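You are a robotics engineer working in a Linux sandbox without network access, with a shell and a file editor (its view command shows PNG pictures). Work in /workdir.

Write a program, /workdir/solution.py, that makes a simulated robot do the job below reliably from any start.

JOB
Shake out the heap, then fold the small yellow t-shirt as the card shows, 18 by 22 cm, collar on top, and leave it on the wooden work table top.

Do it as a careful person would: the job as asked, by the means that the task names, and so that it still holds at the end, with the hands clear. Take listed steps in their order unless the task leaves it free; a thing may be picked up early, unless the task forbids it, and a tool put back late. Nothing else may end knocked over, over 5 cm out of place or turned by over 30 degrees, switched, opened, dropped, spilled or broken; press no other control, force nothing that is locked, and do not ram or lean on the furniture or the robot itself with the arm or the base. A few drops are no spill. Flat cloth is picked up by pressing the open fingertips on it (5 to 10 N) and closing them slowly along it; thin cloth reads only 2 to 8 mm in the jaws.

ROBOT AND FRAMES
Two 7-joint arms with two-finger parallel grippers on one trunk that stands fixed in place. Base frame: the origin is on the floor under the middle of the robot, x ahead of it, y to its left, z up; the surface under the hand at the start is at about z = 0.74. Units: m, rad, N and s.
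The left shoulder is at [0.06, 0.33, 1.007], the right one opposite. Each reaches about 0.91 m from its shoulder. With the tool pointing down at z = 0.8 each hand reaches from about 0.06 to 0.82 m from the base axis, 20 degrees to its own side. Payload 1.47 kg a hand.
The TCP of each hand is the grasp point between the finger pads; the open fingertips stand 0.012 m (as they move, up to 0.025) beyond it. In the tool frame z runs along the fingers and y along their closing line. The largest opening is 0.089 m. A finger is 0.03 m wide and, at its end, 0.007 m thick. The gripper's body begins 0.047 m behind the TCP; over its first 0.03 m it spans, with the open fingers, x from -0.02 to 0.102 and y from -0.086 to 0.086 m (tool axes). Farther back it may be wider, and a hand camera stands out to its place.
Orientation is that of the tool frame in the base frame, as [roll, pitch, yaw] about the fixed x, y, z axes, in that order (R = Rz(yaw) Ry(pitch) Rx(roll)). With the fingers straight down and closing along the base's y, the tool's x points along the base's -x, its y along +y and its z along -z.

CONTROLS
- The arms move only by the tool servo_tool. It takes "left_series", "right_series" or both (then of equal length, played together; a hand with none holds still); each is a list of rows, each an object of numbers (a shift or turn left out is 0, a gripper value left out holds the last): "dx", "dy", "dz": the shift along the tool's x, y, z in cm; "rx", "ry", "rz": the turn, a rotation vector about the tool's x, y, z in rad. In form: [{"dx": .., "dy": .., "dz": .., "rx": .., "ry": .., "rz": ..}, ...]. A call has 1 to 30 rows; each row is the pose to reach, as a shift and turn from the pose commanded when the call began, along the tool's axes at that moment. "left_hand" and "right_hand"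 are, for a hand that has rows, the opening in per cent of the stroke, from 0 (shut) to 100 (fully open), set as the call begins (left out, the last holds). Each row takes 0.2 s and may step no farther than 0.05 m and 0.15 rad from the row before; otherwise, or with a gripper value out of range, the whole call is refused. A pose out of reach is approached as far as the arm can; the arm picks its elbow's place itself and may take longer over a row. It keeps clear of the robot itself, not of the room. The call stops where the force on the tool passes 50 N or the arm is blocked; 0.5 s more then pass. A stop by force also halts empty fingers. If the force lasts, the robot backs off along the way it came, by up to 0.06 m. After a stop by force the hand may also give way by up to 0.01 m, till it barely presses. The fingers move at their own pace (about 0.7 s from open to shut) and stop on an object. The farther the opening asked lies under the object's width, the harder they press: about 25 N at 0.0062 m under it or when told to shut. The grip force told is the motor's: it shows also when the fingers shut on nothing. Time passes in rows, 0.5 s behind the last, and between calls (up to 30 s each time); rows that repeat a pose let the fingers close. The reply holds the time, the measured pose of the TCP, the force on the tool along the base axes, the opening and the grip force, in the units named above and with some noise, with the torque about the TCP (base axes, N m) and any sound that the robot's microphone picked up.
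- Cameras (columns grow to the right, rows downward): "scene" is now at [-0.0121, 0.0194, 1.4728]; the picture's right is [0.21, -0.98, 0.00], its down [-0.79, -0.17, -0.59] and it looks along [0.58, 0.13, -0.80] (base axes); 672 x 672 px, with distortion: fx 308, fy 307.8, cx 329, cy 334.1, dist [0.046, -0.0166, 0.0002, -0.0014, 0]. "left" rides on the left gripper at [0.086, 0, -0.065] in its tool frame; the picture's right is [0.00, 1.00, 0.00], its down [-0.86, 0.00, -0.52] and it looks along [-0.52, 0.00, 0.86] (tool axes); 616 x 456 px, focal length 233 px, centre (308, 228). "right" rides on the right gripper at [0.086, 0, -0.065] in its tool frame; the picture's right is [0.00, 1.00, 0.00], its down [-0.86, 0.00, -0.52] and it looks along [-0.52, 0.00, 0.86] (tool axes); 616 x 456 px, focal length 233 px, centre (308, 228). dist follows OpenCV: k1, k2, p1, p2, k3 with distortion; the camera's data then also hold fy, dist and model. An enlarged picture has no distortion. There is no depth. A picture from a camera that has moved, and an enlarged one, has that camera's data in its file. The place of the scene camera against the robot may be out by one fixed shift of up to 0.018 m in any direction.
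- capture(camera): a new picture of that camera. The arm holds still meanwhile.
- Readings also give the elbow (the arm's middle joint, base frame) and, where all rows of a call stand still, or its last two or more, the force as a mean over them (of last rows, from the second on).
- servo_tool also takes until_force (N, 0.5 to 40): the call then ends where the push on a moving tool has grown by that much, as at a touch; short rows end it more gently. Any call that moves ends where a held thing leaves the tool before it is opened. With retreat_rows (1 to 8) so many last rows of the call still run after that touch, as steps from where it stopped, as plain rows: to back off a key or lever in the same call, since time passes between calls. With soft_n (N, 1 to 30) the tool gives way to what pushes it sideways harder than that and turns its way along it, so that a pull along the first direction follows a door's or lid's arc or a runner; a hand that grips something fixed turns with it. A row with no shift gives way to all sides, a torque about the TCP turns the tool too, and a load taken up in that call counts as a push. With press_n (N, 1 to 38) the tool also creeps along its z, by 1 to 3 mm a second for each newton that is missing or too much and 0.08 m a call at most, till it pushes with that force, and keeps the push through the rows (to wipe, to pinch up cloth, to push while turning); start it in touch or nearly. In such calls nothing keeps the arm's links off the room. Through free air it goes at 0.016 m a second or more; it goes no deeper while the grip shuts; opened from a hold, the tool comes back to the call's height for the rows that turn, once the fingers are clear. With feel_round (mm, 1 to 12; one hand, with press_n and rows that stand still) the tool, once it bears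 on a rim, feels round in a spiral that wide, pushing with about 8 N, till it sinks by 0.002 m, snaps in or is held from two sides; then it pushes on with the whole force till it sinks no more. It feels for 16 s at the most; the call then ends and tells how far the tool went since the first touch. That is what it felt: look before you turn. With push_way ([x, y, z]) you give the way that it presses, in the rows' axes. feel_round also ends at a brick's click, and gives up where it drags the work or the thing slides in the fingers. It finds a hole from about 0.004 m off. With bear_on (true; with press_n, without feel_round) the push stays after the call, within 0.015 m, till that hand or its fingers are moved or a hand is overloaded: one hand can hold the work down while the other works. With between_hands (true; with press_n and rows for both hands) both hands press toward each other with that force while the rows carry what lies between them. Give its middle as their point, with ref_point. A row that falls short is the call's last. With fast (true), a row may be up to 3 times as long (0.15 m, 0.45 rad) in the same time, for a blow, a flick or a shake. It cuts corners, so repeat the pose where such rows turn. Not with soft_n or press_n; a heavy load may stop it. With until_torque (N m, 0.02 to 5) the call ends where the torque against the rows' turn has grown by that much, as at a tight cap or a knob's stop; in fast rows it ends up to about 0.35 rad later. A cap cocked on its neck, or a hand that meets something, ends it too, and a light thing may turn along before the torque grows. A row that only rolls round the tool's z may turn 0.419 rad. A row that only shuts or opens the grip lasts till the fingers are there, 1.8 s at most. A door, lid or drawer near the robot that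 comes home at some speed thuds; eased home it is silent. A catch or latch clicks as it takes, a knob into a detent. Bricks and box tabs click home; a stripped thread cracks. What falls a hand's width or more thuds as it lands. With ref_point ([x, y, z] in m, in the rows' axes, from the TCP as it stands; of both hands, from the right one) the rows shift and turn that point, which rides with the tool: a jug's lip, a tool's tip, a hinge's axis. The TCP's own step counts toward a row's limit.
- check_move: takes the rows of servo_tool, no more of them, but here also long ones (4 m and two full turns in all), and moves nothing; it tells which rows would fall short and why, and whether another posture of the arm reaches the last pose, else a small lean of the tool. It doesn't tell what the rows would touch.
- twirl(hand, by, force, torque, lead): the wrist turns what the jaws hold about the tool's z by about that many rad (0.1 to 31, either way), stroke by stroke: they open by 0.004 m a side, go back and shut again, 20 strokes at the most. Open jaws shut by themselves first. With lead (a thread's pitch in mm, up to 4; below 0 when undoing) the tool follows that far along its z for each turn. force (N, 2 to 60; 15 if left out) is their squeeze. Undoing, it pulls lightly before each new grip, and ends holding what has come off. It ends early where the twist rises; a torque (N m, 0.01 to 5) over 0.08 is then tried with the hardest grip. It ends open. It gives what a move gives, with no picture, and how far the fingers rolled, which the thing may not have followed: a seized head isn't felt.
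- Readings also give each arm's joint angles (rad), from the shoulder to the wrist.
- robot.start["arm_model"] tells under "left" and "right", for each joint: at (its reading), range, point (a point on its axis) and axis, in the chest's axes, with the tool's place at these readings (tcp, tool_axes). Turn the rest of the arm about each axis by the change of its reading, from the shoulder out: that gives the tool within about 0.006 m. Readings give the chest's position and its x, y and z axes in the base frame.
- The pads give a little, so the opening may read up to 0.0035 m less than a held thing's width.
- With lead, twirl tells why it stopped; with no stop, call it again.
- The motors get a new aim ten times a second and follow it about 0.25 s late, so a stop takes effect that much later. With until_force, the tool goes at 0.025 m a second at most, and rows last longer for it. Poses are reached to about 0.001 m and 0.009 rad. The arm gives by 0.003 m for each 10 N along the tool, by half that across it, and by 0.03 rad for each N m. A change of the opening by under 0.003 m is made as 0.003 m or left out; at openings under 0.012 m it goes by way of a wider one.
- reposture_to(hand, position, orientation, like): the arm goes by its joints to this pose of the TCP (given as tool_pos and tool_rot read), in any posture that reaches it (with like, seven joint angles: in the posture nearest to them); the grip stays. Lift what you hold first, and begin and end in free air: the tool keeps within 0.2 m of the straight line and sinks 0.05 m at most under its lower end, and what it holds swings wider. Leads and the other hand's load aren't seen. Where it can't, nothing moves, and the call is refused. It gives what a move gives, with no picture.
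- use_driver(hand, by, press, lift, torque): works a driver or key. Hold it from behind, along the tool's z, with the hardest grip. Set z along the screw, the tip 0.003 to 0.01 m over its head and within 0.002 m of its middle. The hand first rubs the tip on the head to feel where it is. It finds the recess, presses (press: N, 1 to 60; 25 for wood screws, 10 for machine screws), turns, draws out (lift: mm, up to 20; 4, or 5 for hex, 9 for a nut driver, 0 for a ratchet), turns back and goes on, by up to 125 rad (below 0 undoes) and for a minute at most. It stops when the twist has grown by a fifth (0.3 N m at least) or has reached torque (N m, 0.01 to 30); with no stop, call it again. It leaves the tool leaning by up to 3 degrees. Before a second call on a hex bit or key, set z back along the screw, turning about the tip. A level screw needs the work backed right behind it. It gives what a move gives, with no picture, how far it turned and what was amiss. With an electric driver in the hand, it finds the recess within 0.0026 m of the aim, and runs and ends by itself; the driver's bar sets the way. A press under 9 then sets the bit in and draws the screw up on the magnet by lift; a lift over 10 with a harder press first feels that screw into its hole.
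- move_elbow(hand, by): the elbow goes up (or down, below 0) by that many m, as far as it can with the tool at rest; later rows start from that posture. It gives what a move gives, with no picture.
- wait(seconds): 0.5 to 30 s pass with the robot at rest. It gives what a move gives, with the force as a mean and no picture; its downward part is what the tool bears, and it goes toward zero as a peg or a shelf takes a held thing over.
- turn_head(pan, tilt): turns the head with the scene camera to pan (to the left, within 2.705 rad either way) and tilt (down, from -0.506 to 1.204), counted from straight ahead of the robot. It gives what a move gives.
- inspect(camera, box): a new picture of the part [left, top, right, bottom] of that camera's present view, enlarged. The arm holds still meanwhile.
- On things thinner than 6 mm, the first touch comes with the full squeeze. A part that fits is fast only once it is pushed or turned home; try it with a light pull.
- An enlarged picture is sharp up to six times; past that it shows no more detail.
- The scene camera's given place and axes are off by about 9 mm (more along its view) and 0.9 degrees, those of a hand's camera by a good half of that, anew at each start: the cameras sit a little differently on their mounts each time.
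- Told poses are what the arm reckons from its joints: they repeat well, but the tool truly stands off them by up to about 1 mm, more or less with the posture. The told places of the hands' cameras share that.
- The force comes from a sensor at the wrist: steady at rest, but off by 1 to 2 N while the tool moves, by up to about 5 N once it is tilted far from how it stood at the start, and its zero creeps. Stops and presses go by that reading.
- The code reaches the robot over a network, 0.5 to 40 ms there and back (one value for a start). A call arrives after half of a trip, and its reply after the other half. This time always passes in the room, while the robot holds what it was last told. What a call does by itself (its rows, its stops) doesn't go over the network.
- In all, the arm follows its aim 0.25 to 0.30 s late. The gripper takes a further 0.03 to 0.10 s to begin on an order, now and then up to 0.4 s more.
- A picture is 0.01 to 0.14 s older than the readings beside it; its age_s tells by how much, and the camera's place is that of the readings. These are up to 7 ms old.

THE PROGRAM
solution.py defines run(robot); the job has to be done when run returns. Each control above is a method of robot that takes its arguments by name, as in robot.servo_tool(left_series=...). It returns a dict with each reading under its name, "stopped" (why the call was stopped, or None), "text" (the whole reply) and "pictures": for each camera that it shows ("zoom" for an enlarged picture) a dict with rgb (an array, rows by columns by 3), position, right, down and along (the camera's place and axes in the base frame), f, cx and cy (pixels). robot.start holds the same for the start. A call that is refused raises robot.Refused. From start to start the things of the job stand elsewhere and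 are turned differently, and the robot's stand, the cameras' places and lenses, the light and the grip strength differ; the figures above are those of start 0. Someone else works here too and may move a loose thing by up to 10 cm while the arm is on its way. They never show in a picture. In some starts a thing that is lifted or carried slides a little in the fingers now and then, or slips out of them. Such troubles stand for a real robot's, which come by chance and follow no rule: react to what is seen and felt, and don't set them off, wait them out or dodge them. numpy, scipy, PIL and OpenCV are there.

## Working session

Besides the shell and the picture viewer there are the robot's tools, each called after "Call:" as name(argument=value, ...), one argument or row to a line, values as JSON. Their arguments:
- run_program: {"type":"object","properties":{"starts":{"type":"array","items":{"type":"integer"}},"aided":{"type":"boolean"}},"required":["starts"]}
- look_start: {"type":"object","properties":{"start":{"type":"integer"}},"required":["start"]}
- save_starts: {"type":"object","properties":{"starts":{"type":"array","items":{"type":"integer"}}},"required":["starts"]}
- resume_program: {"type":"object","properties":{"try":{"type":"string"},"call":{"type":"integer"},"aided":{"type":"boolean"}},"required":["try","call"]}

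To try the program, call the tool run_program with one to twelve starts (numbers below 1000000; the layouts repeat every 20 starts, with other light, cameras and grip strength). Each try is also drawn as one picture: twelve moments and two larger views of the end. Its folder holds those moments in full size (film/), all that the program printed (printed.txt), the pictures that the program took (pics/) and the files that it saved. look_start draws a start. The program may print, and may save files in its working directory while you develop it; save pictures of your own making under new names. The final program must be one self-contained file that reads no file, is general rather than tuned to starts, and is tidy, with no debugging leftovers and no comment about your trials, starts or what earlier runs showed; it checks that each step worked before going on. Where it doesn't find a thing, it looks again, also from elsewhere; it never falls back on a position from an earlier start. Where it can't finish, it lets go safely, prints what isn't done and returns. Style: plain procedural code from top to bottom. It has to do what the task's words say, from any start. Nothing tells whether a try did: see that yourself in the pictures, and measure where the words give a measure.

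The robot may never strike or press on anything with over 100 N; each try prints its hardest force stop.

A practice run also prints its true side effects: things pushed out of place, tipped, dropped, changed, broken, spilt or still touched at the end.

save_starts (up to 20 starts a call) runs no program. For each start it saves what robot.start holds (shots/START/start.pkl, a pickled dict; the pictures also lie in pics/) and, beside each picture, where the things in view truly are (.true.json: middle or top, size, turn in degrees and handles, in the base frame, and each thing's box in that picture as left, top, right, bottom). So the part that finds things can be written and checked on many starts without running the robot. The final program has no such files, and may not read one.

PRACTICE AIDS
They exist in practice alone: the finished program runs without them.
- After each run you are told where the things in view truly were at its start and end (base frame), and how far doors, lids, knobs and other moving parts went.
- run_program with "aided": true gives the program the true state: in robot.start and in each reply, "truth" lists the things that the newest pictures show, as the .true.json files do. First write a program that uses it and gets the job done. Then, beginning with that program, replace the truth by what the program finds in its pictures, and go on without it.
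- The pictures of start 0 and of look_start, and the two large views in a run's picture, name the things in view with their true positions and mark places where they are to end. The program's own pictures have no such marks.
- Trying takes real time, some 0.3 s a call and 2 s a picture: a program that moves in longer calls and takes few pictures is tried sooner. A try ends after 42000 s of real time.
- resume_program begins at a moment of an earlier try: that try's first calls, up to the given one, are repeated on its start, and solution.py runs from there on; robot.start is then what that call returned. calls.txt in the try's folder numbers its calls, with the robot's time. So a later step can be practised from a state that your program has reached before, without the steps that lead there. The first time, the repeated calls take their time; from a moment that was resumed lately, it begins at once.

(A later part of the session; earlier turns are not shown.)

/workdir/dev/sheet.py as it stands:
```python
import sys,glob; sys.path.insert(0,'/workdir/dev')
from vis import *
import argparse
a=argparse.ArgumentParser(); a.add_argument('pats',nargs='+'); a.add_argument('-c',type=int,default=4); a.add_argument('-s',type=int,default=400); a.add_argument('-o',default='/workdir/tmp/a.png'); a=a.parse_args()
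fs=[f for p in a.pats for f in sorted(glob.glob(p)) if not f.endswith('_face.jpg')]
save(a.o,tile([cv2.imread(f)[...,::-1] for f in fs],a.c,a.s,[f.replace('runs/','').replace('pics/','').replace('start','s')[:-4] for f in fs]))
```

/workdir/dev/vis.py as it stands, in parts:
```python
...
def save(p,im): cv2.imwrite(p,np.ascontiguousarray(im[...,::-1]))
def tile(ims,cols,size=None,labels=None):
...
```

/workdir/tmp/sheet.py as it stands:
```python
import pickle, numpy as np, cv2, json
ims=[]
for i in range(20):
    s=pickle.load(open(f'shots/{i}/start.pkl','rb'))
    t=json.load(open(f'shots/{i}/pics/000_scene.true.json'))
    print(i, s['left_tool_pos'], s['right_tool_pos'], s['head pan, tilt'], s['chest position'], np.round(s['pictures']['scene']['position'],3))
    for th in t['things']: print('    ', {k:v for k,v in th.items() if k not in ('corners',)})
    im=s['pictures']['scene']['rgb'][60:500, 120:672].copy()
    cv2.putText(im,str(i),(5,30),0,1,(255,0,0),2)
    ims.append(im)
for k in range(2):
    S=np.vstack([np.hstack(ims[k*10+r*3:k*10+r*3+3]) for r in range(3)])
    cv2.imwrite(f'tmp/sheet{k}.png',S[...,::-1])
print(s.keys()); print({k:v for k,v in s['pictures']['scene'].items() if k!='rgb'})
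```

```bash
cd /workdir; cat solution.py | sed -n 1,420p
```

```text
"""Shake out a heaped t-shirt and fold it as the card shows: face down, sides in, hem up, turn over."""
from contextlib import suppress

import cv2
import numpy as np
from scipy.optimize import least_squares, minimize
from scipy.spatial.transform import Rotation

HANDS = ("left", "right")
SIDE = {"left": 1.0, "right": -1.0}
UP = np.array([0.0, 0.0, 1.0])
POSTURE = [0.25, -0.1, 0.0, 2.0, 0.0, 1.2, 0.25]    # joint angles with the elbow up and the forearm untwisted
TIP = 0.0245            # how far the nearly shut fingertips stand beyond the TCP
WIDTH, LENGTH = 0.18, 0.22          # the folded size on the card
LEEWAY, STRAY = 0.017, 0.01         # what the card allows
STRIP = 0.169           # between the side creases, which are round and bulge beyond that
CREEP = 0.029           # the hem is laid this much short, since it creeps on as the shirt is turned over
GROWTH = (0.002, 0.007)             # what patting adds to the folded size
OPENING = 40            # per cent, for a pinch
INSET = 0.005           # from an edge of the cloth to the middle of the jaws
BITE = 0.022            # cloth that such a pinch takes, from the edge to the inner finger
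SPAN = 0.118            # between the hands where they work side by side
DRAW = 0.016            # how far the inner finger draws the cloth along as it shuts
LAST_TRY, LAST_HOLD = 700, 1200     # seconds after which no fold is undone, and no spreading goes on

# The plan view of the table: rows run toward the robot, columns to its right.
CELL, FAR, LEFT = 0.002, 0.98, 0.56
GRID = np.stack(np.meshgrid(np.arange(FAR, 0.32, -CELL), np.arange(LEFT, -0.66, -CELL), indexing="ij"), -1)

# The flat shirt: along from the hem, and across from the middle.
HALF = np.array([(0, 0.161), (0.258, 0.161), (0.252, 0.198), (0.335, 0.248), (0.392, 0.172), (0.428, 0.075),
                 (0.443, 0.052), (0.43, 0.015)])
PATTERN = np.vstack([HALF, HALF[::-1] * (1, -1)])
PLACES = {"hem": (0.0, 0.161), "sleeve": (0.335, 0.248), "shoulder": (0.398, 0.152)}
ROSETTE = (0.15, 0.0)   # the blue of the print, from the collar
MIDDLE = np.array([0.23, 0.0])

state = {}


class Trouble(Exception):
    """A step did not work; the shirt has to be put down and looked at again."""


class Missed(Trouble):
    """A pinch did not take the cloth that it was meant to."""


class Stuck(Exception):
    """The job cannot be finished."""


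# ---------------------------------------------------------------- geometry

def unit(v):
    return np.asarray(v, float) / max(np.linalg.norm(v), 1e-9)


def way(angle):
    return np.array([np.cos(angle), np.sin(angle)])


def angle_of(v):
    return float(np.arctan2(v[1], v[0]))


def across(v):
    return np.array([-v[1], v[0]])


def wrap(angle, period=2 * np.pi):
    return (angle + period / 2) % period - period / 2


def at(xy, height):
    return np.array([xy[0], xy[1], state["table"] + height])


def down(heading=0.0, lean=0.0, toward=None):
    """Tool axes: fingers down, camera on the side of heading, fingertips swung by lean to the side of toward."""
    toward = heading if toward is None else toward
    tilt = Rotation.from_rotvec(np.array([np.sin(toward), -np.cos(toward), 0.0]) * lean)
    return (tilt * Rotation.from_euler("z", heading)).as_matrix() @ np.diag([1.0, -1.0, -1.0])


def shoulder(hand):
    return np.array([0.06, 0.33 * SIDE[hand], 1.007])


def azimuth(hand, point):
    return angle_of(point[:2] - shoulder(hand)[:2])


def reaches(hand, point, axes):
    wrist = point - (0.247 + TIP) * axes[:, 2] - shoulder(hand)
    along = wrist @ axes[:, 2]
    return np.hypot(along, np.linalg.norm(wrist - along * axes[:, 2]) - 0.076) < 0.625


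def pose(hand, point, heading, least=0.0, toward=None):
    """The fingertips at point, with the tool leaning no more than the reach asks for."""
    toward = azimuth(hand, point) if toward is None else toward
    for lean in np.arange(least, 1.4, 0.02):
        axes = down(heading, lean, toward)
        if reaches(hand, point, axes):
            break
    return point, axes


def arm_points(hand, point, axes):
    """Points along the forearm, wrist, gripper and camera, with the elbow up."""
    flange = point - (0.247 + TIP) * axes[:, 2]
    back = shoulder(hand) - flange
    wrist = flange + 0.076 * unit(back - (back @ axes[:, 2]) * axes[:, 2])
    line = wrist - shoulder(hand)
    span = min(np.linalg.norm(line), 0.645)
    along = (0.298 ** 2 - 0.351 ** 2 + span ** 2) / (2 * span)
    lift = unit(UP - unit(line)[2] * unit(line)) * np.sqrt(max(0.298 ** 2 - along ** 2, 0))
    elbow = shoulder(hand) + unit(line) * along + lift
    body = point - 0.1 * axes[:, 2]
    joints = [elbow, wrist, flange, body, body + 0.065 * axes[:, 0]]
    return np.vstack([np.linspace(a, b, 8) for a, b in zip(joints, joints[1:])])


def gap(poses):
    """The least distance between the middle lines of the two arms."""
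    left, right = (arm_points(hand, *poses[hand]) for hand in HANDS)
    return np.linalg.norm(left[:, None] - right, axis=-1).min()


# ---------------------------------------------------------------- moving

def axes_of(hand):
    return Rotation.from_euler("xyz", state["reply"][hand + "_tool_rot"]).as_matrix()


def heading_of(hand):
    axes = axes_of(hand)
    return angle_of(axes[:2, 0] - axes[:2, 2] * axes[2, 0] / (axes[2, 2] - 1))


def tip(hand):
    return np.array(state["reply"][hand + "_tool_pos"]) + axes_of(hand)[:, 2] * TIP


def holds(hand):
    return 0.0008 < state["reply"][hand + "_grip_width"] < 0.03 and hand in state["shut"]


def row(hand, point, axes):
    start = axes_of(hand)
    shift = start.T @ (point - axes[:, 2] * TIP - state["reply"][hand + "_tool_pos"]) * 100
    turn = Rotation.from_matrix(start.T @ axes).as_rotvec()
    return dict(zip(("dx", "dy", "dz", "rx", "ry", "rz"), (round(float(v), 4) for v in (*shift, *turn))))


def play(paths, opening=None, **options):
    """Run the hands through lists of poses; raises Trouble at a stop or where the cloth is lost."""
    if opening is not None:
        state["shut"] = state["shut"] | set(paths) if opening == 0 else state["shut"] - set(paths)
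    count = len(next(iter(paths.values())))
    for first in range(0, count, 30):
        call = dict(options)
        for hand, path in paths.items():
            call[hand + "_series"] = [row(hand, *p) for p in path[first:first + 30]]
            if opening is not None:
                call[hand + "_hand"] = opening
        state["reply"] = state["robot"].servo_tool(**call)
        if state["reply"]["stopped"] and "until_force" not in options:
            raise Trouble("a move was stopped: " + state["reply"]["stopped"])
        if not all(holds(hand) for hand in state["shut"]):
            raise Missed("a pinch took no cloth") if opening == 0 else Trouble("a hand has lost the cloth")


def travel(stations, step=0.045, opening=None, **options):
    """Go through stations (hand: pose, and maybe a step of their own) in straight lines."""
    hands = [hand for hand in HANDS if any(hand in station for station in stations)]
    now = {hand: (tip(hand), axes_of(hand)) for hand in hands}
    paths = {hand: [] for hand in hands}
    for station in stations:
        goal = {hand: station.get(hand, now[hand]) for hand in hands}
        turns = {hand: Rotation.from_matrix(now[hand][1].T @ goal[hand][1]).as_rotvec() for hand in hands}
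        count = 1
        for hand in hands:
            far = np.linalg.norm(goal[hand][0] - now[hand][0]) + TIP * np.linalg.norm(turns[hand][:2])
            count = max(count, far / station.get("step", step),
                        np.linalg.norm(turns[hand]) / (0.3 if options.get("fast") else 0.135))
        for share in np.linspace(0, 1, int(np.ceil(count)) + 1)[1:]:
            for hand in hands:
                point, axes = now[hand]
                paths[hand].append((point + (goal[hand][0] - point) * share,
                                    axes @ Rotation.from_rotvec(turns[hand] * share).as_matrix()))
        now = goal
    play(paths, opening, **options)


def take_posture(hand, point, axes):
    """Go to a pose by the joints, in the usual posture; where there is no way, raise the elbow or go aside."""
    robot = state["robot"]
    for goal, turn in ((point, axes), (point, axes), aside(hand)):
        try:
            state["reply"] = robot.reposture_to(
                hand=hand, position=(goal - turn[:, 2] * TIP).tolist(),
                orientation=Rotation.from_matrix(turn).as_euler("xyz").tolist(), like=POSTURE)
            return
        except robot.Refused:
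            with suppress(robot.Refused):
                state["reply"] = robot.move_elbow(hand=hand, by=0.15)


def raised(hands, by):
    return {hand: (tip(hand) + UP * by, axes_of(hand)) for hand in hands}


def aside(hand):
    return at((0.40, 0.46 * SIDE[hand]), 0.38), down(0.3 * SIDE[hand])


def pinch_pose(hand, xy, heading, least=0.0):
    """A pose on the table, closing across heading with level fingertips; turned and leant if the reach asks for it."""
    line = azimuth(hand, xy)
    off = wrap(heading - line, np.pi)
    for share in (1.0, 0.75, 0.5, 0.25, 0.0):
        for lean in np.arange(least, 0.6 if share else 1.0, 0.04):
            axes = down(line + off * share, lean)
            point = at(xy + way(line + off * share) * min(0.01, 0.04 * lean), 0.0)
            if reaches(hand, point + UP * 0.03, axes):
                return point, axes
    return point, axes


def hover(poses, height):
    """The poses with the lowest corner of the fingers that far above them, back along the fingers."""
    return {hand: (point + UP * 0.015 * abs(axes[2, 0]) + (UP - axes[:, 2]) / 2 * height, axes)
            for hand, (point, axes) in poses.items()}


def pinch(poses, opening=OPENING, force=6, thickness=0.0015, approach=0.11):
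    """Press the open fingertips on the cloth and shut them along it, on at least that thickness."""
    first = {hand: aside(hand) for hand in HANDS} | hover(poses, approach)
    travel([first], 0.1, opening, fast=True)
    travel([hover(poses, 0.04), dict(hover(poses, 0.008), step=0.03)])
    play({hand: [(tip(hand), axes_of(hand))] * 4 for hand in poses}, press_n=force)
    play({hand: [(tip(hand) + axes_of(hand)[:, 0] * 0.0002 * k, axes_of(hand)) for k in (1, 2, 1)]
          for hand in poses}, 0, press_n=force)
    if any(state["reply"][hand + "_grip_width"] < thickness for hand in poses):
        raise Missed("a pinch took too little cloth")


def let_go(opening=55, sweep=(0.0, 0.0)):
    """Open the hands that are shut, stroke the cloth flat with a sweep and draw them up, clear of it."""
    hands = sorted(state["shut"])
    back = {hand: (UP - axes_of(hand)[:, 2]) / 2 for hand in hands}
    steps = (0.001, 0), (0.002, 0), (0.003, 0.1), (0.005, 0.5), (0.012, 0.9), (0.05, 1), (0.09, 1)
    stations = [{hand: (tip(hand) + back[hand] * height + np.append(sweep, 0) * share, axes_of(hand)) for hand in hands}
                for height, share in steps]
    travel(stations, opening=opening)

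# ---------------------------------------------------------------- seeing

def project(picture, points):
    points = np.asarray(points, float) - picture["position"]
    depth = np.maximum(points @ picture["along"], 1e-3)
    slopes = np.stack([points @ picture["right"] / depth, points @ picture["down"] / depth], -1)
    return slopes * picture["f"] + (picture["cx"] - 0.5, picture["cy"] - 0.5)


def yellow(rgb):
    r, g, b = np.moveaxis(cv2.GaussianBlur(rgb.astype(np.float32), (0, 0), 0.7), -1, 0)
    return (g - b > 0.30 * (r + 6)) & (g - b > 0.52 * (r - b)) & (r > 0.9 * g)


def blue(rgb):
    r, g, b = np.moveaxis(cv2.GaussianBlur(rgb.astype(np.float32), (0, 0), 0.7), -1, 0)
    return (b > 1.25 * r + 4) & (b > 1.2 * g + 3)


def finger_marks(rgb):
    """The innermost column and the top row of each open finger, grey against the wood, in a hand camera's picture."""
    crop = cv2.resize(rgb[235:360, 160:456].astype(np.float32), None, fx=4, fy=4, interpolation=cv2.INTER_CUBIC)
    r, _, b = np.moveaxis(cv2.GaussianBlur(crop, (0, 0), 2), -1, 0)
    warmth = (r - b) / (r + 150)
    marks = []
    for part, side in ((warmth[:, :592], -1), (warmth[:, :591:-1], 1)):
        grey = part < (np.percentile(part, 6) + np.percentile(part, 55)) / 2
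        _, labels, sizes, _ = cv2.connectedComponentsWithStats(grey.astype(np.uint8))
        finger = labels == 1 + np.argmax(sizes[1:, 4])
        top = np.argmax(finger.sum(1) >= 16)
        inner = np.argmax(finger[top:top + 240].sum(0)[::-1] >= 16)
        marks += [side * inner / 4, 7 + top / 4]
    return np.array(marks)


def mount_error(pictures):
    """How a camera sits on its mount (shift and turn in its own axes), from where it sees its fingers."""
    marks = np.median([finger_marks(picture["rgb"]) for picture in pictures], 0)
    corners = np.array([(-0.045, 0.044, 0.1146), (-0.047, 0.02327, 0.1025),
                        (0.045, 0.044, 0.1146), (0.047, 0.02327, 0.1025)])

    def misfit(error):
        seen = Rotation.from_rotvec(error[3:]).inv().apply(corners - error[:3])
        pixels = seen[range(4), [0, 1, 0, 1]] / seen[:, 2] * pictures[0]["f"]
        return np.r_[(pixels - marks) / 0.7, error[:3] / 0.0035, error[3:] / 0.005]

    fit = least_squares(misfit, np.zeros(6))
    return fit.x * (fit.cost < 20), marks


def plan_view(hand, height, shift=0.0):
    """A hand camera's picture laid on the plane at that height over the table, and where it is valid."""
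    picture = dict(state["robot"].capture(camera=hand)["pictures"][hand])
    error, marks = state["mount"][hand]
    axes = np.stack([picture["right"], picture["down"], picture["along"]], 1)
    picture["position"] = picture["position"] + axes @ error[:3]
    picture["right"], picture["down"], picture["along"] = (axes @ Rotation.from_rotvec(error[3:]).as_matrix()).T
    pixels = project(picture, np.dstack([GRID + shift, np.full(GRID.shape[:2], state["table"] + height)]))
    u, v = np.moveaxis(pixels.astype(np.float32), -1, 0)
    x, y = u - picture["cx"], v - picture["cy"]
    free = y < min(marks[1], marks[3]) - 5
    if hand not in state["shut"]:
        free |= (x > marks[0] + 6) & (x < marks[2] - 6) & (y < 150)
    return cv2.remap(picture["rgb"], u, v, cv2.INTER_LINEAR), free & (abs(x) < picture["cx"] - 2) & (v > 1)


def disagreement(views):
    """How far the table's grain in the left plan view lies from that in the right one, if it shows in both."""
    bare = np.all([valid & ~yellow(rgb) for rgb, valid in views], 0)
    bare &= np.all(abs(GRID - (state["edge"] + 0.25, 0)) < (0.25, 0.37), -1)
    weight = cv2.GaussianBlur(cv2.erode(bare.astype(np.float32), np.ones((29, 29))), (0, 0), 3)
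    reds = [np.log(rgb[..., 0].astype(np.float32) + 8) for rgb, _ in views]
    left, right = ((cv2.GaussianBlur(red, (0, 0), 1) - cv2.GaussianBlur(red, (0, 0), 4)) * weight for red in reds)
    match = cv2.matchTemplate(left, right[10:-10, 10:-10], cv2.TM_CCORR_NORMED)
    _, best, _, place = cv2.minMaxLoc(cv2.resize(match, None, fx=4, fy=4, interpolation=cv2.INTER_CUBIC))
    return (41.5 - np.array(place[::-1])) / 4 * CELL * (best > 0.6)


def lookout(x=0.62, y=0.0, lean=0.33):
    return {hand: pose(hand, at((x, y + 0.15 * SIDE[hand]), 0.36), 0.0, lean, 0.0) for hand in HANDS}


def go_and_rest(station):
    travel([station], 0.1, 100, fast=True)
    for hand, (point, axes) in station.items():
        joints = state["reply"][hand + "_joint angles"]
        if max(abs(joints[2]), abs(joints[4])) > 0.7 or np.linalg.norm(tip(hand) - point) > 0.02:
            take_posture(hand, point, axes)
    travel([station])


def biggest(mask):
    """The largest patch of a mask, filled, with its outline on the table; None if there is none to speak of."""
    mask = cv2.morphologyEx(mask.astype(np.uint8), cv2.MORPH_OPEN, np.ones((3, 3)))
    mask = cv2.morphologyEx(mask, cv2.MORPH_CLOSE, np.ones((5, 5)))
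    contours = cv2.findContours(mask, cv2.RETR_EXTERNAL, cv2.CHAIN_APPROX_NONE)[0]
    contour = max(contours, key=cv2.contourArea, default=None)
    if contour is None or cv2.contourArea(contour) * CELL ** 2 < 0.006:
        return None
    return cv2.drawContours(np.zeros_like(mask), [contour], 0, 1, -1) > 0, GRID[contour[:, 0, 1], contour[:, 0, 0]]


def combine(views):
    """The shirt as all views that see a place agree on it: its mask, outline and the blue of its print."""
    cloth = np.any([valid for _, valid in views], 0)
    for rgb, valid in views:
        near = cv2.dilate(yellow(rgb).astype(np.uint8), np.ones((21, 21))) > 0
        ink = cv2.dilate((blue(rgb) & near).astype(np.uint8), np.ones((3, 3))) > 0
        cloth &= yellow(rgb) | ink | ~valid
    found = biggest(cloth)
    if found is None:
        return None
    ink = np.any([blue(rgb) & valid for rgb, valid in views], 0) & found[0]
    return {"mask": found[0], "outline": found[1], "area": found[0].sum() * CELL ** 2, "print": GRID[ink],
            "views": views}


def look(height=0.005, x=0.62):
    """Find the shirt from above with both hand cameras; from further places too if it isn't there."""
    for y in (0.0, 0.15, -0.15):
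        go_and_rest(lookout(x, y))
        shirt = combine([plan_view(hand, height, state["apart"] * SIDE[hand] / 2) for hand in HANDS])
        if shirt:
            return shirt
    raise Stuck("the shirt is not to be seen on the table")


def shows_print(shirt):
    return len(shirt["print"]) * CELL ** 2 > 0.00008


def front_edge(views):
    """Where the table top begins, seen as the sharpest rise in brightness ahead of the robot."""
    rows = (GRID[:, 0, 0] < 0.55)
    rises = []
    for rgb, valid in views:
        red = np.log(rgb[..., 0] + 8.0)
        usable = valid & ~yellow(rgb) & (abs(GRID[..., 1]) < 0.3)
        rises.append(np.where(np.roll(usable, 2, 0) & np.roll(usable, -2, 0),
                              np.roll(red, 2, 0) - np.roll(red, -2, 0), 0)[rows][:-2])
    return float(GRID[rows, 0, 0][np.argmax(np.hstack(rises).sum(1))])


# ---------------------------------------------------------------- the shirt's pattern, folded over once

def rim(polygon, spacing=0.01):
    return np.vstack([np.linspace(a, b, int(np.linalg.norm(b - a) / spacing) + 1, endpoint=False)
                      for a, b in zip(polygon, np.roll(polygon, -1, 0))])


def beyond(fit, points):
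    """How far points of the pattern lie beyond the crease of fit = (x, y, turn, crease angle, crease offset)."""
    return (np.asarray(points) - MIDDLE) @ way(fit[3]) - fit[4]


def placed(fit, points):
    return fit[:2] + (np.asarray(points) - MIDDLE) @ np.array([way(fit[2]), across(way(fit[2]))])


def folded(fit, points):
    """Where points of the pattern lie on the table."""
    return placed(fit, points - 2 * np.maximum(beyond(fit, points), 0)[..., None] * way(fit[3]))
```

```bash
cd /workdir; sed -n 420,760p solution.py
```

```text
    return placed(fit, points - 2 * np.maximum(beyond(fit, points), 0)[..., None] * way(fit[3]))


def drawn(fit, edge, shrink=2):
    depth = beyond(fit, edge)[:, None]
    picture = np.zeros((GRID.shape[0] // shrink, GRID.shape[1] // shrink), np.uint8)
    for shift in (np.maximum(depth, 0), depth + np.maximum(depth, 0)) if depth.max() > 0 else (0 * depth,):
        cells = ((FAR, LEFT) - placed(fit, edge - shift * way(fit[3])))[:, ::-1] / CELL / shrink
        cv2.fillPoly(picture, [np.round(cells * 16).astype(np.int32)], 1, shift=4)
    return picture


def signature(mask, shrink=2):
    """The middle of a shape and how far it reaches from there in 72 directions."""
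    points = GRID[::shrink, ::shrink][:mask.shape[0], :mask.shape[1]][mask > 0]
    centre = points.mean(0)
    offsets = points - centre
    reach = np.zeros(72)
    sectors = np.round(np.arctan2(offsets[:, 1], offsets[:, 0]) / (np.pi / 36)).astype(int) % 72
    np.maximum.at(reach, sectors, np.linalg.norm(offsets, axis=1))
    return centre, reach


def fit_pattern(shirt):
    """The place and single crease of the pattern that best explain the outline, and the share they explain."""
    edge = rim(PATTERN)
    if "shapes" not in state:
        creases = [(0.0, 0.4)] + [(a, d) for a in np.arange(36) * np.pi / 18 for d in np.arange(0, 0.2, 0.02)]
        state["shapes"] = [(crease, *signature(drawn(np.array([0.65, 0, 0, *crease]), edge))) for crease in creases]
    mask = shirt["mask"][::2, ::2][:GRID.shape[0] // 2, :GRID.shape[1] // 2].astype(np.uint8)
    centre, reach = signature(mask)
    turned = np.array([np.roll(reach, -k) for k in range(72)])
    guesses = []
    for crease, middle, shape in state["shapes"]:
        errors = np.abs(turned - shape).mean(1)
        turn = np.argmin(errors) * np.pi / 36
        origin = centre + ((0.65, 0) - middle) @ np.array([way(turn), across(way(turn))])
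        guesses.append((errors.min(), np.array([*origin, turn, *crease])))
    guesses.sort(key=lambda guess: guess[0])
    starts = []
    for _, fit in guesses:
        if all(abs(wrap(fit[2] - s[2])) > 0.4 or abs(wrap(fit[3] - s[3])) > 0.4 for s in starts):
            starts.append(fit)
        if len(starts) == 7:
            break

    def unexplained(fit):
        model = drawn(fit, edge)
        return cv2.countNonZero(model ^ mask) / cv2.countNonZero(model | mask)

    steps = np.vstack([np.zeros(5), np.diag([0.015, 0.015, 0.08, 0.15, 0.02])])
    results = [minimize(unexplained, fit, method="Nelder-Mead",
                        options={"initial_simplex": fit + steps, "maxfev": 220}) for fit in starts]
    best = min(results, key=lambda result: result.fun)
    return best.x, 1 - best.fun


def nearest(outline, point):
    return outline[np.argmin(np.linalg.norm(outline - point, axis=1))]


def free_place(shirt, fit, name, side):
    """A named place of the pattern on the outline, if it is seen there with no other part of the shirt on it."""
    place = np.array(PLACES[name]) * (1, side)
    point = folded(fit, place)
    cloth = np.vstack([MIDDLE + (rim(PATTERN) - MIDDLE) * share for share in np.linspace(0.1, 1, 16)])
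    foreign = folded(fit, cloth[np.linalg.norm(cloth - place, axis=1) > 0.09])
    seen = nearest(shirt["outline"], point)
    if beyond(fit, place) > 0.025 or np.linalg.norm(foreign - point, axis=1).min() < 0.028:
        return None
    return seen if np.linalg.norm(seen - point) < (0.02 if name == "shoulder" else 0.03) else None


# ---------------------------------------------------------------- getting ready

def get_ready():
    """Bring the arms to a handy posture, set the cameras right and find the table's height and front edge."""
    robot = state["robot"]
    for hand in HANDS:
        take_posture(hand, at((0.55, 0.22 * SIDE[hand]), 0.3), down())
    pictures = {hand: [] for hand in HANDS}
    for y, lean in ((-0.12, 0.74), (-0.06, 0.5), (0.0, 0.62)):
        go_and_rest(lookout(0.74, y, lean))
        for hand in HANDS:
            pictures[hand].append(robot.capture(camera=hand)["pictures"][hand])
    state.update(mount={hand: mount_error(pictures[hand]) for hand in HANDS}, apart=0.0)
    shirt = look()
    state["edge"] = front_edge(shirt["views"])
    spots = [np.array([state["edge"] + 0.12, y]) for y in (-0.3, -0.15, 0.15, 0.3)]
    spot = max(spots, key=lambda xy: np.linalg.norm(nearest(shirt["outline"], xy) - xy))
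    hand = "left" if spot[1] > 0 else "right"
    travel([{h: aside(h) for h in HANDS} | {hand: (at(spot, 0.09), down())}], 0.1, 30, fast=True)
    travel([{hand: (at(spot, 0.035), down())}], 0.03)
    travel([{hand: (at(spot, -0.035), down())}], 0.005, until_force=4)
    if not state["reply"]["stopped"]:
        raise Stuck("the table top was not felt")
    state["table"] = tip(hand)[2] + 0.0003 * max(state["reply"][hand + "_wrist_force"][2], 0)
    travel([raised([hand], 0.09)])
    go_and_rest(lookout())
    state["apart"] = disagreement([plan_view(hand, 0.0) for hand in HANDS])


# ---------------------------------------------------------------- shaking out and spreading

def inward(shirt, point):
    near = GRID[shirt["mask"] & (np.linalg.norm(GRID - point, axis=-1) < 0.04)]
    return unit(near.mean(0) - point)


def in_reach(points):
    """Which points lie on the table where one hand or the other can pinch them."""
    far = np.hypot(points[..., 0] - 0.06, abs(points[..., 1]) - 0.33)
    return (points[..., 0] > state["edge"] + 0.012) & (far < 0.88)


def lay_in_line(hand):
    """Let the shirt hang from one hand, shake it and lay it out along the table."""
    side, x = SIDE[hand], state["edge"] + 0.13
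    top, axes = pose(hand, at((x, 0.25 * side), 0.61), 0.0, 0.5)
    shake = [{hand: (top - UP * drop, axes), "step": 0.14} for drop in (0.11, 0, 0, 0.11, 0, 0)]
    travel([raised([hand], 0.06), {hand: (top, axes)}] + shake, 0.085, fast=True)
    travel([{hand: pose(hand, at((x, 0.16 * side), 0.47), -0.3 * side, 0.4)},
            {hand: pose(hand, at((x + 0.01, -0.28 * side), 0.02), -0.9 * side)}], 0.065, fast=True)
    state["held"] = [tip(hand)[:2]]
    let_go()


def hang_by(shirt, point, deeper):
    hand = "left" if point[1] > -0.02 else "right"
    into = inward(shirt, point)
    pinch({hand: pinch_pose(hand, point + (0.016 + deeper) * into, angle_of(into))})
    lay_in_line(hand)


def give_way(hand, turn):
    """How far the nearer hand of a pair leans, to stay under the other arm when the pair is turned."""
    return 0.38 * max(np.sin(turn) * SIDE[hand], 0) ** 3


def pair_poses(first, second, ordered=False):
    """Pinches at two places, closing across the line between them; if ordered, the left hand prefers the first."""
    options = []
    for left, right, bonus in ((first, second, ordered), (second, first, 0)):
        line = angle_of(left - right)
        if np.sin(line) > -0.25:
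            poses = {hand: pinch_pose(hand, xy, line, give_way(hand, line - np.pi / 2))
                     for hand, xy in zip(HANDS, (left, right))}
            room = min(gap(poses), gap(hover(poses, 0.11)))
            if room > 0.13 and all(reaches(hand, *hover(poses, 0.03)[hand]) for hand in HANDS):
                options.append((room + bonus, poses))
    return max(options, key=lambda option: option[0], default=(0, None))[1]


def pair(x, height, half, y=0.0, turn=0.0):
    """Both hands on a level line through (x, y), turned from straight across by turn."""
    line = way(np.pi / 2 + turn) * half
    return {hand: pose(hand, at(np.array([x, y]) + line * SIDE[hand], height), state["headings"][hand] + turn,
                       give_way(hand, turn)) for hand in HANDS}


def pull():
    forces = [np.array(state["reply"][hand + "_wrist_force"]) for hand in HANDS]
    return float((forces[1] - forces[0]) @ unit(tip("left") - tip("right")) / 2)


def lift_pair(depth, most):
    """Lift the shirt in both hands, draw its upper edge taut and shake it; gives half the distance of the hands."""
    line = (tip("left") - tip("right"))[:2]
    turn = wrap(angle_of(line) - np.pi / 2)
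    state["headings"] = {hand: np.pi / 2 * np.sign(wrap(heading_of(hand) - turn)) for hand in HANDS}
    half = min(np.linalg.norm(line) / 2, most) - 0.008
    middle = (tip("left") + tip("right"))[:2] / 2
    x, height = state["edge"] + 0.05, depth + 0.06
    halfway = pair((middle[0] + x) / 2, height / 2 + 0.03, half, middle[1] / 2, turn / 2)
    travel([raised(HANDS, 0.05), halfway, pair(x, height, half)], 0.075, fast=True)
    slack = min(pull(), 1.5)
    while pull() < slack + 0.8 and half < most:
        half += 0.008 if half > most - 0.04 and most < 0.2 else 0.012
        travel([pair(x, height, half)])
    half -= min(0.008, max(pull() - slack - 1.2, 0) * 0.002)
    travel([pair(x, height - drop, half) for drop in (0.08, 0, 0, 0.08, 0, 0)], 0.14, fast=True)
    return half


def drag_out(depth, half, step):
    """Lower the hanging shirt in front of the table and draw it over the edge, so that it lies smooth."""
    edge = state["edge"]
    end = edge + 0.035 + depth
    travel([dict(pair(edge - 0.05, tip("left")[2] - state["table"], half), step=0.021), pair(edge - 0.04, 0.13, half),
            pair(edge + 0.09, 0.05, half), pair(end - 0.04, 0.03, half), dict(pair(end, 0.018, half), step=0.03)],
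           step, fast=step > 0.047)
    state["held"] = [tip(hand)[:2] for hand in HANDS]
    let_go()


def change_hands(half):
    """Lay the held edge down pointing away from the robot, and take it again with the hands changed over."""
    turn = np.pi / 2 if state["headings"]["left"] < 0 else -np.pi / 2
    side, x = np.sign(turn), state["edge"] + 0.06 + half
    travel([pair(x - 0.06, 0.42, half, 0.26 * side, 0.5 * turn), pair(x - 0.02, 0.22, half, 0.17 * side, 0.75 * turn),
            pair(x, 0.06, half, 0.04 * side, turn), dict(pair(x, 0.018, half, -0.02 * side, turn), step=0.03)],
           0.06, fast=True)
    spots = {hand: tip(other)[:2] - (0, BITE * side) for hand, other in zip(HANDS, HANDS[::-1])}
    let_go()
    shirt = look()
    edges = {hand: nearest(shirt["outline"], spot) for hand, spot in spots.items()}
    if any(np.linalg.norm(edges[hand] - spots[hand]) > 0.03 for hand in HANDS):
        raise Trouble("the shoulders are not where they were laid")
    pinch({hand: pinch_pose(hand, edge + (0, 0.004 * side), 0.0, give_way(hand, -turn))
           for hand, edge in edges.items()})


def hold_shoulders(poses, shirt, fit):
    """Take the shirt by its shoulders and lay it face down, with the hem toward the robot."""
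    depth = PLACES["shoulder"][0] - BITE
    left, right = (poses[hand][0][:2] for hand in HANDS)
    turns_over = across(left - right) @ (placed(fit, MIDDLE) - left) < 0
    pinch(poses)
    half = lift_pair(depth, 0.175)
    if shows_print(shirt) != turns_over:
        change_hands(half)
        half = lift_pair(depth, 0.175)
    drag_out(depth, half, 0.046)


def hold_hem(poses):
    depth = HALF[:, 0].max() - BITE
    pinch(poses)
    drag_out(depth, lift_pair(depth, 0.165), 0.06)


def hold_corners(poses):
    """Take the shirt by any two corners and lay it out; the closer they are, the deeper it hangs."""
    pinch(poses)
    half = lift_pair(0.42, 0.275)
    drag_out(np.clip(0.79 - 2 * half, 0.33, 0.43), half, 0.06)


def edge_poses(shirt, fit, name, deeper):
    """Pinches on both shoulders or both hem corners, if they lie free."""
    points = [free_place(shirt, fit, name, side) for side in (1, -1)]
    if points[0] is None or points[1] is None or not in_reach(np.array(points)).all():
        return None
    line = unit(points[0] - points[1])
    into = across(line) * np.sign(across(line) @ (placed(fit, MIDDLE) - points[0]))
    inset = 0.012 if name == "hem" else 0.0
    spots = []
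    for point, side in zip(points, (1, -1)):
        offsets = shirt["outline"] - (point - line * side * inset)
        close = offsets[(abs(offsets @ line) < 0.003) & (abs(offsets @ into) < 0.03)] @ into
        spots.append(point - line * side * inset + into * (INSET + deeper + (close.min() if len(close) else 0)))
    return pair_poses(*spots[::-1 if shows_print(shirt) else 1], ordered=name == "shoulder")


def bluntness(shirt, points, radius):
    """The share of a disc round each point that is cloth: a quarter at a square corner, half on a straight edge."""
    cloth = GRID[::2, ::2][shirt["mask"][::2, ::2]]
    counts = [np.count_nonzero(np.linalg.norm(cloth - point, axis=1) < radius) for point in points]
    return np.array(counts) * (2 * CELL) ** 2 / (np.pi * radius ** 2)


def corners(shirt):
    """The ends that were last held, the more pointed first, and the corner that lies farthest from them."""
    points = shirt["outline"][in_reach(shirt["outline"])][::2]
    if len(points) == 0:
        raise Stuck("the shirt is out of reach")
    middle = GRID[shirt["mask"]].mean(0)
    blunt = bluntness(shirt, points, 0.04)
    ends = [points[np.argmax((points - place) @ unit(place - middle) - 0.2 * blunt
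                             - 2 * np.maximum(np.linalg.norm(points - place, axis=1) - 0.05, 0))]
            for place in state["held"]]
    if len(ends) == 2:
        ends = [ends[k] for k in np.argsort(bluntness(shirt, ends, 0.09))]
        depth = abs((points - ends[0]) @ across(unit(ends[1] - ends[0])))
    else:
        depth = np.linalg.norm(points - (ends[0] if ends else middle), axis=1)
    best = np.argmax(depth - 0.15 * blunt)
    return ends, points[best], depth[best]


def open_further(shirt, fit, share, done):
    """Do the one hold that promises most for the shirt as it lies, and name it."""
    deeper = 0.006 * done[-3:].count("miss")
    holds_made = [name for name in done if name != "miss"]
    known = share > (0.92 if shirt["area"] < 0.1 else 0.87 if shirt["area"] < 0.12 else 0.82) and deeper < 0.015
    if known and holds_made[-3:] != ["shoulders"] * 3 and (poses := edge_poses(shirt, fit, "shoulder", deeper)):
        hold_shoulders(poses, shirt, fit)
        return "shoulders"
    if known and holds_made[-1] != "hem" and (poses := edge_poses(shirt, fit, "hem", deeper)):
        hold_hem(poses)
        return "hem"
    ends, corner, depth = corners(shirt)
    stuck = holds_made[-4:] == ["corners"] * 4 or deeper > 0.015
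    if not stuck and depth > (0.11 if len(ends) == 2 else 0.3):
        for end in ends:
            spots = [point + (0.016 + deeper) * inward(shirt, point) for point in (end, corner)]
            if np.linalg.norm(end - corner) > 0.2 and (poses := pair_poses(*spots)):
                hold_corners(poses)
                return "corners"
    point = ends[0] if len(ends) == 2 and depth <= 0.11 else corner
    hang_by(shirt, point, deeper)
    return "line"


def recover():
    """After a slip or a stop, lay down whatever a hand still holds."""
    holding = [hand for hand in HANDS if holds(hand)]
    empty = [hand for hand in HANDS if hand not in holding[:1]]
    state["shut"], state["held"] = set(holding[:1]), []
    travel([raised(empty, 0.002), raised(empty, 0.004), raised(empty, 0.1)], opening=60)
    travel([{hand: aside(hand) for hand in empty}])
    if holding:
        lay_in_line(holding[0])


def lies_ready(shirt, frame, slack):
    """Whether the shirt lies face down and square before the robot, within that slack of its full size."""
    if shows_print(shirt) or shirt["area"] < 0.135 or abs(frame[1]) > 0.15 or abs(frame[0][1]) > 0.06:
        return False
    frame, widths = centred(shirt, frame, 0.22)
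    stations = np.array([-0.13, -0.09, -0.05, 0.05, 0.09, 0.13])
    hem, top = (border(shirt, frame, 0, side, stations) for side in (-1, 1))
    sideways = local(shirt["outline"], frame)[:, 1]
    full_length = np.interp(-abs(stations), -HALF[3:7, 1], HALF[3:7, 0]).mean()
    lacking = (2 * HALF[0, 1] - widths.min(), full_length - top.mean(), np.ptp(hem) - 0.005,
               0.4 * (PLACES["sleeve"][1] - min(sideways.max(), -sideways.min())))
    from_edge = np.array([world((0, side * HALF[0, 1]), frame)[0] for side in (1, -1)]) - state["edge"]
    return np.max(lacking) < slack and 0 < from_edge.min() and from_edge.max() < 0.07


def spread():
    """Shake out the shirt and lay it flat, face down; gives it as seen, with a frame at the middle of its hem."""
    done = ["heap"]
    while state["reply"]["time"] < LAST_HOLD:
        try:
            shirt = look()
            fit, share = fit_pattern(shirt)
            frame = placed(fit, (0, 0)), wrap(fit[2])
            if lies_ready(shirt, frame, 0.012 + 0.004 * min(done.count("shoulders"), 3)):
                return shirt, frame
            done.append(open_further(shirt, fit, share, done))
```

```bash
cd /workdir; sed -n 760,1050p solution.py
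```

```text
            done.append(open_further(shirt, fit, share, done))
        except Missed:
            let_go()
            done.append("miss")
        except Trouble as trouble:
            print("Putting the shirt down again:", trouble)
            recover()
            done.append("heap")
    raise Stuck("the shirt could not be spread flat")


# ---------------------------------------------------------------- measuring the flat shirt

def local(points, frame):
    """Points as (along, across) in frame = (origin, angle)."""
    return (points - frame[0]) @ np.array([way(frame[1]), across(way(frame[1]))]).T


def world(point, frame):
    return frame[0] + point[0] * way(frame[1]) + point[1] * across(way(frame[1]))


def border(shirt, frame, axis, side, stations):
    """How far the shirt reaches along one axis of the frame, to one side, at stations on the other axis."""
    points = local(shirt["outline"], frame)
    reach = [points[abs(points[:, 1 - axis] - s) < 0.003, axis] * side for s in stations]
    if sum(len(r) > 0 for r in reach) < 0.7 * len(reach):
        raise Trouble("an edge of the shirt is not where it should be")
    return side * np.array([r.max() + CELL / 2 if len(r) else np.nan for r in reach])


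def side_line(shirt, frame, side, length):
    """Slope and offset of the line that most of a side edge lies on, and how far the rest stands out from it."""
    stations = np.arange(0.03, length, 0.01)
    values = border(shirt, frame, 1, side, stations)
    line = least_squares(lambda p: np.nan_to_num(np.polyval(p, stations) - values), (0.0, np.nanmedian(values)),
                         loss="soft_l1", f_scale=0.002).x
    return line, np.nanmax((values - np.polyval(line, stations)) * side)


def near_end(shirt, frame, v=0.0, spread=0.07):
    return np.nanmedian(border(shirt, frame, 0, -1, v + np.linspace(-spread, spread, 9)))


def far_end(shirt, frame):
    return np.nanmax(border(shirt, frame, 0, 1, np.arange(-0.07, 0.071, 0.005)))


def squared(shirt, frame, line):
    """The frame laid along this line, with its origin at the near end of the shirt."""
    frame = world((0, line[1]), frame), frame[1] + np.arctan(line[0])
    return world((near_end(shirt, frame), 0), frame), frame[1]


def centred(shirt, frame, length):
    """The frame laid midway between the side edges, and the widths at both ends of that length."""
    left, right = (side_line(shirt, frame, side, length)[0] for side in (1, -1))
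    return squared(shirt, frame, (left + right) / 2), np.polyval(left - right, (0, length))


# ---------------------------------------------------------------- folding

def arc(start, end, rise, share):
    """A point on the way of a fold, which leaves start and comes down on end."""
    return start + (end - start) * (1 - np.cos(np.pi * share)) / 2 + UP * rise * np.sin(np.pi * share)


def check(good, fault):
    if not good:
        raise Trouble(fault)


def fold_side(shirt, frame, deeper, side, crease):
    """Take the sleeve and the hem corner of one side and lay them in, over a crease given as a line."""
    far_hand, near_hand = HANDS if side > 0 else HANDS[::-1]
    points = local(shirt["outline"], frame) * (1, side)
    sleeve = points[points[:, 1] > points[:, 1].max() - 0.006].mean(0)
    check(abs(sleeve - PLACES["sleeve"]).max() < 0.08, "a sleeve does not lie out flat")
    stations = {near_hand: near_end(shirt, frame, 0.125 * side, 0.015) + 0.018,
                far_hand: np.clip(sleeve[0] + 0.002, 0.32, 0.345)}
    spots, ends, rises = {}, {}, {}
    for hand, u in stations.items():
        jaws = side * np.nanmean(border(shirt, frame, 1, side, u + np.array([-0.008, 0, 0.008]))) - INSET - deeper
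        jaws -= 0.005 * (hand == near_hand)
        width = side * np.polyval(crease, u)
        spots[hand] = world((u, side * jaws), frame)
        end = (u + 0.004, side * (2 * width - jaws + (0.028 if hand == near_hand else 0.025)))
        ends[hand] = at(world(end, frame), 0.022 if hand == near_hand or side < 0 else 0.028)
        rises[hand] = 0.55 * (jaws - DRAW - width)
    for lean in (0.08, 0.2, 0.3, 0.4):
        poses = {hand: pinch_pose(hand, spots[hand], frame[1], lean if hand == near_hand else 0.08) for hand in HANDS}
        if gap(hover(poses, 0.055)) > 0.125:
            break
    pinch(poses, approach=0.055)
    starts = {hand: tip(hand) for hand in HANDS}
    sweep = -side * across(way(frame[1])) * 0.04
    stations = []
    for share in np.linspace(0, 1, 10)[1:]:
        points = {hand: arc(starts[hand], ends[hand], rises[hand], share) for hand in HANDS}
        turned = min(2 * share, 1)
        swing = (1 - turned) * lean * way(frame[1]) + turned * 0.64 * way(azimuth(near_hand, points[near_hand]))
        tilt = down(frame[1], np.linalg.norm(swing), angle_of(swing))
        ahead = pose(far_hand, points[far_hand] + np.append(sweep, 0) * share, frame[1], 0.08, frame[1])[1]
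        stations.append({near_hand: (points[near_hand], tilt), far_hand: (points[far_hand], ahead)})
    travel(stations[:4], 0.047)
    travel(stations[4:], 0.047)
    let_go(45, sweep)
    travel([{far_hand: pose(far_hand, tip(far_hand) + (0, 0.18 * side, 0.02), frame[1])},
            {near_hand: pose(near_hand, tip(near_hand), frame[1], 0.1)}], 0.1, fast=True)


def fold_right(shirt, frame, deeper):
    """The first side in."""
    frame, widths = centred(shirt, frame, 0.22)
    state["body"] = widths.mean()
    fold_side(shirt, frame, deeper, -1, (0, -STRIP / 2 - 0.005))
    return frame


def fold_left(shirt, frame, deeper):
    """The other side in, over a crease at the card's width from the first."""
    frame = squared(shirt, frame, side_line(shirt, frame, 1, 0.22)[0] - (0, state["body"] / 2))
    crease, stray = side_line(shirt, frame, -1, 0.40)
    check(max(abs(np.polyval(crease, (0, 0.4)) + STRIP / 2)) < 0.028 and stray < 0.016, "the first side lies askew")
    fold_side(shirt, frame, deeper, 1, crease + (0, STRIP))
    return frame


def close_pair(frame, u, height, lean=0.0, v=0.0, span=SPAN):
    """Both hands side by side across the strip, closing along it, with their cameras turned outward."""
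    poses = {}
    for hand in HANDS:
        point, heading = at(world((u, v + span / 2 * SIDE[hand]), frame), height), frame[1] + SIDE[hand] * np.pi / 2
        for forward in np.arange(lean, 1.0, 0.02):
            swing = forward * way(frame[1]) - 0.1 * way(heading)
            axes = down(heading, np.linalg.norm(swing), angle_of(swing))
            if reaches(hand, point + (0.008, 0, 0), axes):
                break
        poses[hand] = point, axes
    return poses


def table_edge(frame):
    return (state["edge"] - frame[0][0]) / np.cos(frame[1])


def fold_hem(shirt, frame, deeper):
    """Take the hem in both hands, draw the shirt nearer and lay the hem up to the collar."""
    frame, widths = centred(shirt, frame, 0.40)
    check(max(abs(widths - (WIDTH + STRIP) / 2)) < 0.022, "the sides are not folded in to the right width")
    check(all(side_line(shirt, frame, side, 0.40)[1] < 0.016 for side in (1, -1)), "a sleeve sticks out")
    hem = np.mean([near_end(shirt, frame, side * SPAN / 2, 0.008) for side in (1, -1)])
    deeper += 0.007
    pinch(close_pair(frame, hem + INSET + deeper, 0.004, 0.08), thickness=0.0018)
    edge = table_edge(frame)
    travel([close_pair(frame, u, height) for u, height in
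            ((hem, 0.03), (edge - 0.075, 0.19), (edge + 0.03, 0.17), (edge + 0.11, 0.14))])
    held = combine([plan_view(hand, 0.006) for hand in HANDS])
    check(held and 0.2 < far_end(held, frame) - edge < 0.32, "the collar is not where it should be")
    frame, _ = centred(held, (world((far_end(held, frame) - 0.22, 0), frame), frame[1]), 0.18)
    end = far_end(held, frame) - CREEP - BITE - deeper
    travel([close_pair(frame, end - back, height) for back, height in
            ((0.05, 0.09), (0.012, 0.052), (0, 0.032))], 0.035)
    let_go(45, way(frame[1]) * 0.035)
    return frame


def turn_over(shirt, frame, deeper):
    """Take all layers at the open end, let the folded shirt hang and lay it down on its other face."""
    frame, widths = centred(shirt, frame, 0.19)
    end, edge = far_end(shirt, frame), table_edge(frame)
    check(abs(end - LENGTH - 0.011) < 0.022 and max(abs(widths - WIDTH)) < 0.025, "the hem does not lie at the collar")
    span = WIDTH - 0.046
    pinch(close_pair(frame, end - 0.051 - deeper / 2, 0.01, -0.1, span=span), 56, 10, 0.006)
    travel([close_pair(frame, u, height, lean, span=span) for u, height, lean in
            ((end - 0.048, 0.05, 0), (end - 0.035, 0.16, 0.15), (edge + 0.3, 0.24, 0.4), (edge + 0.38, 0.23, 0.6))])
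    travel([close_pair(frame, edge + u, height, 0.4, span=span) for u, height in
            ((0.37, 0.17), (0.28, 0.09), (0.205, 0.058), (0.175, 0.04))], 0.04)
    let_go(55, -way(frame[1]) * 0.035)
    return frame


def stroke(shirt, frame, deeper):
    """Stroke the collar out lightly, away from the crease."""
    frame, _ = centred(shirt, frame, 0.19)
    check(shows_print(shirt) and abs(far_end(shirt, frame) - LENGTH) < 0.035, "the shirt did not turn over whole")
    travel([close_pair(frame, 0.12, 0.1)], 0.1, 20, fast=True)
    travel([close_pair(frame, u, height) for u, height in
            ((0.12, 0.07), (0.12, 0.033), (0.06, 0.029), (0.0, 0.022), (-0.015, 0.03), (0.0, 0.09))], 0.03)
    return frame


def pat(shirt, frame):
    """Pat the folded shirt flat all over, from the crease to the collar."""
    frame, _ = centred(shirt, frame, 0.19)
    places = np.linspace(far_end(shirt, frame) - 0.02, 0.03, 5)
    stations = []
    for count, u in enumerate(places):
        slant = 0.015 * abs(close_pair(frame, u, 0.0)["left"][1][2, 1])
        stations += [close_pair(frame, u, height + slant, v=v * (-1) ** count, span=0.124)
                     for v in (-0.045, -0.015, 0.015, 0.045)
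                     for height in (0.064, 0.025, 0.007, 0.007, 0.007, 0.025, 0.064)]
    travel([close_pair(frame, places[0], 0.1)], 0.1, 16, fast=True)
    travel(stations)


def faults(shirt, frame, patted):
    """What is amiss with the folded shirt, measured against the card; with a margin if it is yet to be patted."""
    frame, widths = centred(shirt, frame, 0.19)
    size = np.sort(cv2.minAreaRect(shirt["outline"].astype(np.float32))[1]) + CELL
    crease = border(shirt, frame, 0, 1, np.linspace(-0.07, 0.07, 8))
    strays = [side_line(shirt, frame, side, 0.19)[1] for side in (1, -1)]
    strays += [np.ptp(widths) / 2, (np.nanmax(crease) - np.nanmin(crease)) / 2]
    rosette = local(shirt["print"], frame).mean(0) if shows_print(shirt) else np.zeros(2)
    print("%s the folded shirt measures %.1f by %.1f cm." % ("Patted," if patted else "Unpatted,", *size * 100))
    growth, share = (0.0, 1.0) if patted else (GROWTH, 0.8)
    return [fault for good, fault in (
        (max(abs(size + growth - (WIDTH, LENGTH))) < LEEWAY * share, "its size is off"),
        (max(strays) < STRAY * share, "its edges stray"),
        (all(abs(rosette - ROSETTE) < (0.032, 0.025)), "its collar side does not lie smoothly on top")) if not good]


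def look_along(frame, height, x):
    """Look again, and move the frame up to the near end of the shirt."""
    shirt = look(height, x)
    return shirt, (world((local(shirt["outline"], frame)[:, 0].min(), 0), frame), frame[1])


def fold(shirt, frame):
    """The steps of the card; each begins by checking the one before, and pinches deeper after a miss."""
    view = 0.005, 0.62
    for step, next_view in ((fold_right, (0.005, 0.62)), (fold_left, (0.008, 0.62)), (fold_hem, (0.012, 0.54)),
                            (turn_over, (0.014, 0.6)), (stroke, (0.014, 0.6))):
        for deeper in (0.0, 0.007, 0.014):
            try:
                frame = step(shirt, frame, deeper)
                break
            except Missed:
                let_go()
                shirt, frame = look_along(frame, *view)
        else:
            raise Trouble("the shirt could not be pinched")
        view = next_view
        shirt, frame = look_along(frame, *view)
    amiss = faults(shirt, frame, patted=False)
    if amiss and state["reply"]["time"] < LAST_TRY:
        return amiss
    pat(shirt, frame)
    return faults(*look_along(frame, 0.012, 0.6), patted=True)


# ---------------------------------------------------------------- the job

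def do_job():
    """Spread and fold the shirt, over again while it comes out wrong; gives what is still amiss."""
    get_ready()
    while True:
        shirt, frame = spread()
        try:
            amiss = fold(shirt, frame)
        except Trouble as trouble:
            amiss = [str(trouble)]
            recover()
        if not amiss or state["reply"]["time"] > LAST_TRY:
            return amiss
        print("Beginning again:", "; ".join(amiss))
        state["held"] = []


def clear_hands():
    """Put down whatever is still held, and take both hands away from the table."""
    try:
        if state["shut"]:
            recover()
        travel([{hand: aside(hand) for hand in HANDS}], opening=100)
    except (Trouble, state["robot"].Refused) as trouble:
        print("The hands could not be cleared:", trouble)


def run(robot):
    state.update(robot=robot, reply=robot.start, table=0.74, shut=set(), held=[])
    try:
        amiss = do_job()
    except (Trouble, Stuck, robot.Refused) as trouble:
        amiss = [str(trouble)]
    clear_hands()
    print("Not done: " + "; ".join(amiss) if amiss else "The shirt is folded.")
```

```bash
cd /workdir; cat > tmp/endsheet.py <<'E'
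import sys,glob,json,cv2,numpy as np
sys.path.insert(0,'/workdir/dev')
from vis import *
def yellow(rgb):
    r,g,b=np.moveaxis(cv2.GaussianBlur(rgb.astype(np.float32),(0,0),0.7),-1,0)
    return (g-b>0.30*(r+6))&(g-b>0.52*(r-b))&(r>0.9*g)
ims=[];names=[]
for d in sorted(glob.glob('runs/%s_start*'%sys.argv[1])):
    f=sorted(glob.glob(d+'/pics/*_left.png'),key=lambda s:int(s.split('/')[-1].split('_')[0]))[-1]
    im=cv2.imread(f)[...,::-1]
    m=yellow(im).astype(np.uint8)
    n,l,s,c=cv2.connectedComponentsWithStats(m)
    k=1+np.argmax(s[1:,4]); cx,cy=c[k]
    h=120
    M=np.array([[4,0,-(cx-h)*4],[0,4,-(cy-h)*4]],float)
    ims.append(cv2.warpAffine(np.ascontiguousarray(im),M,(8*h,8*h),flags=cv2.INTER_CUBIC)); names.append(d[5:])
save('tmp/a.png',tile(ims,4,460,names))
E
python3 tmp/endsheet.py 024; python3 dev/sheet.py 'runs/024_start*/film/11_*.png' -c 4 -s 460 -o tmp/b.png
```

```text
(no output)
```

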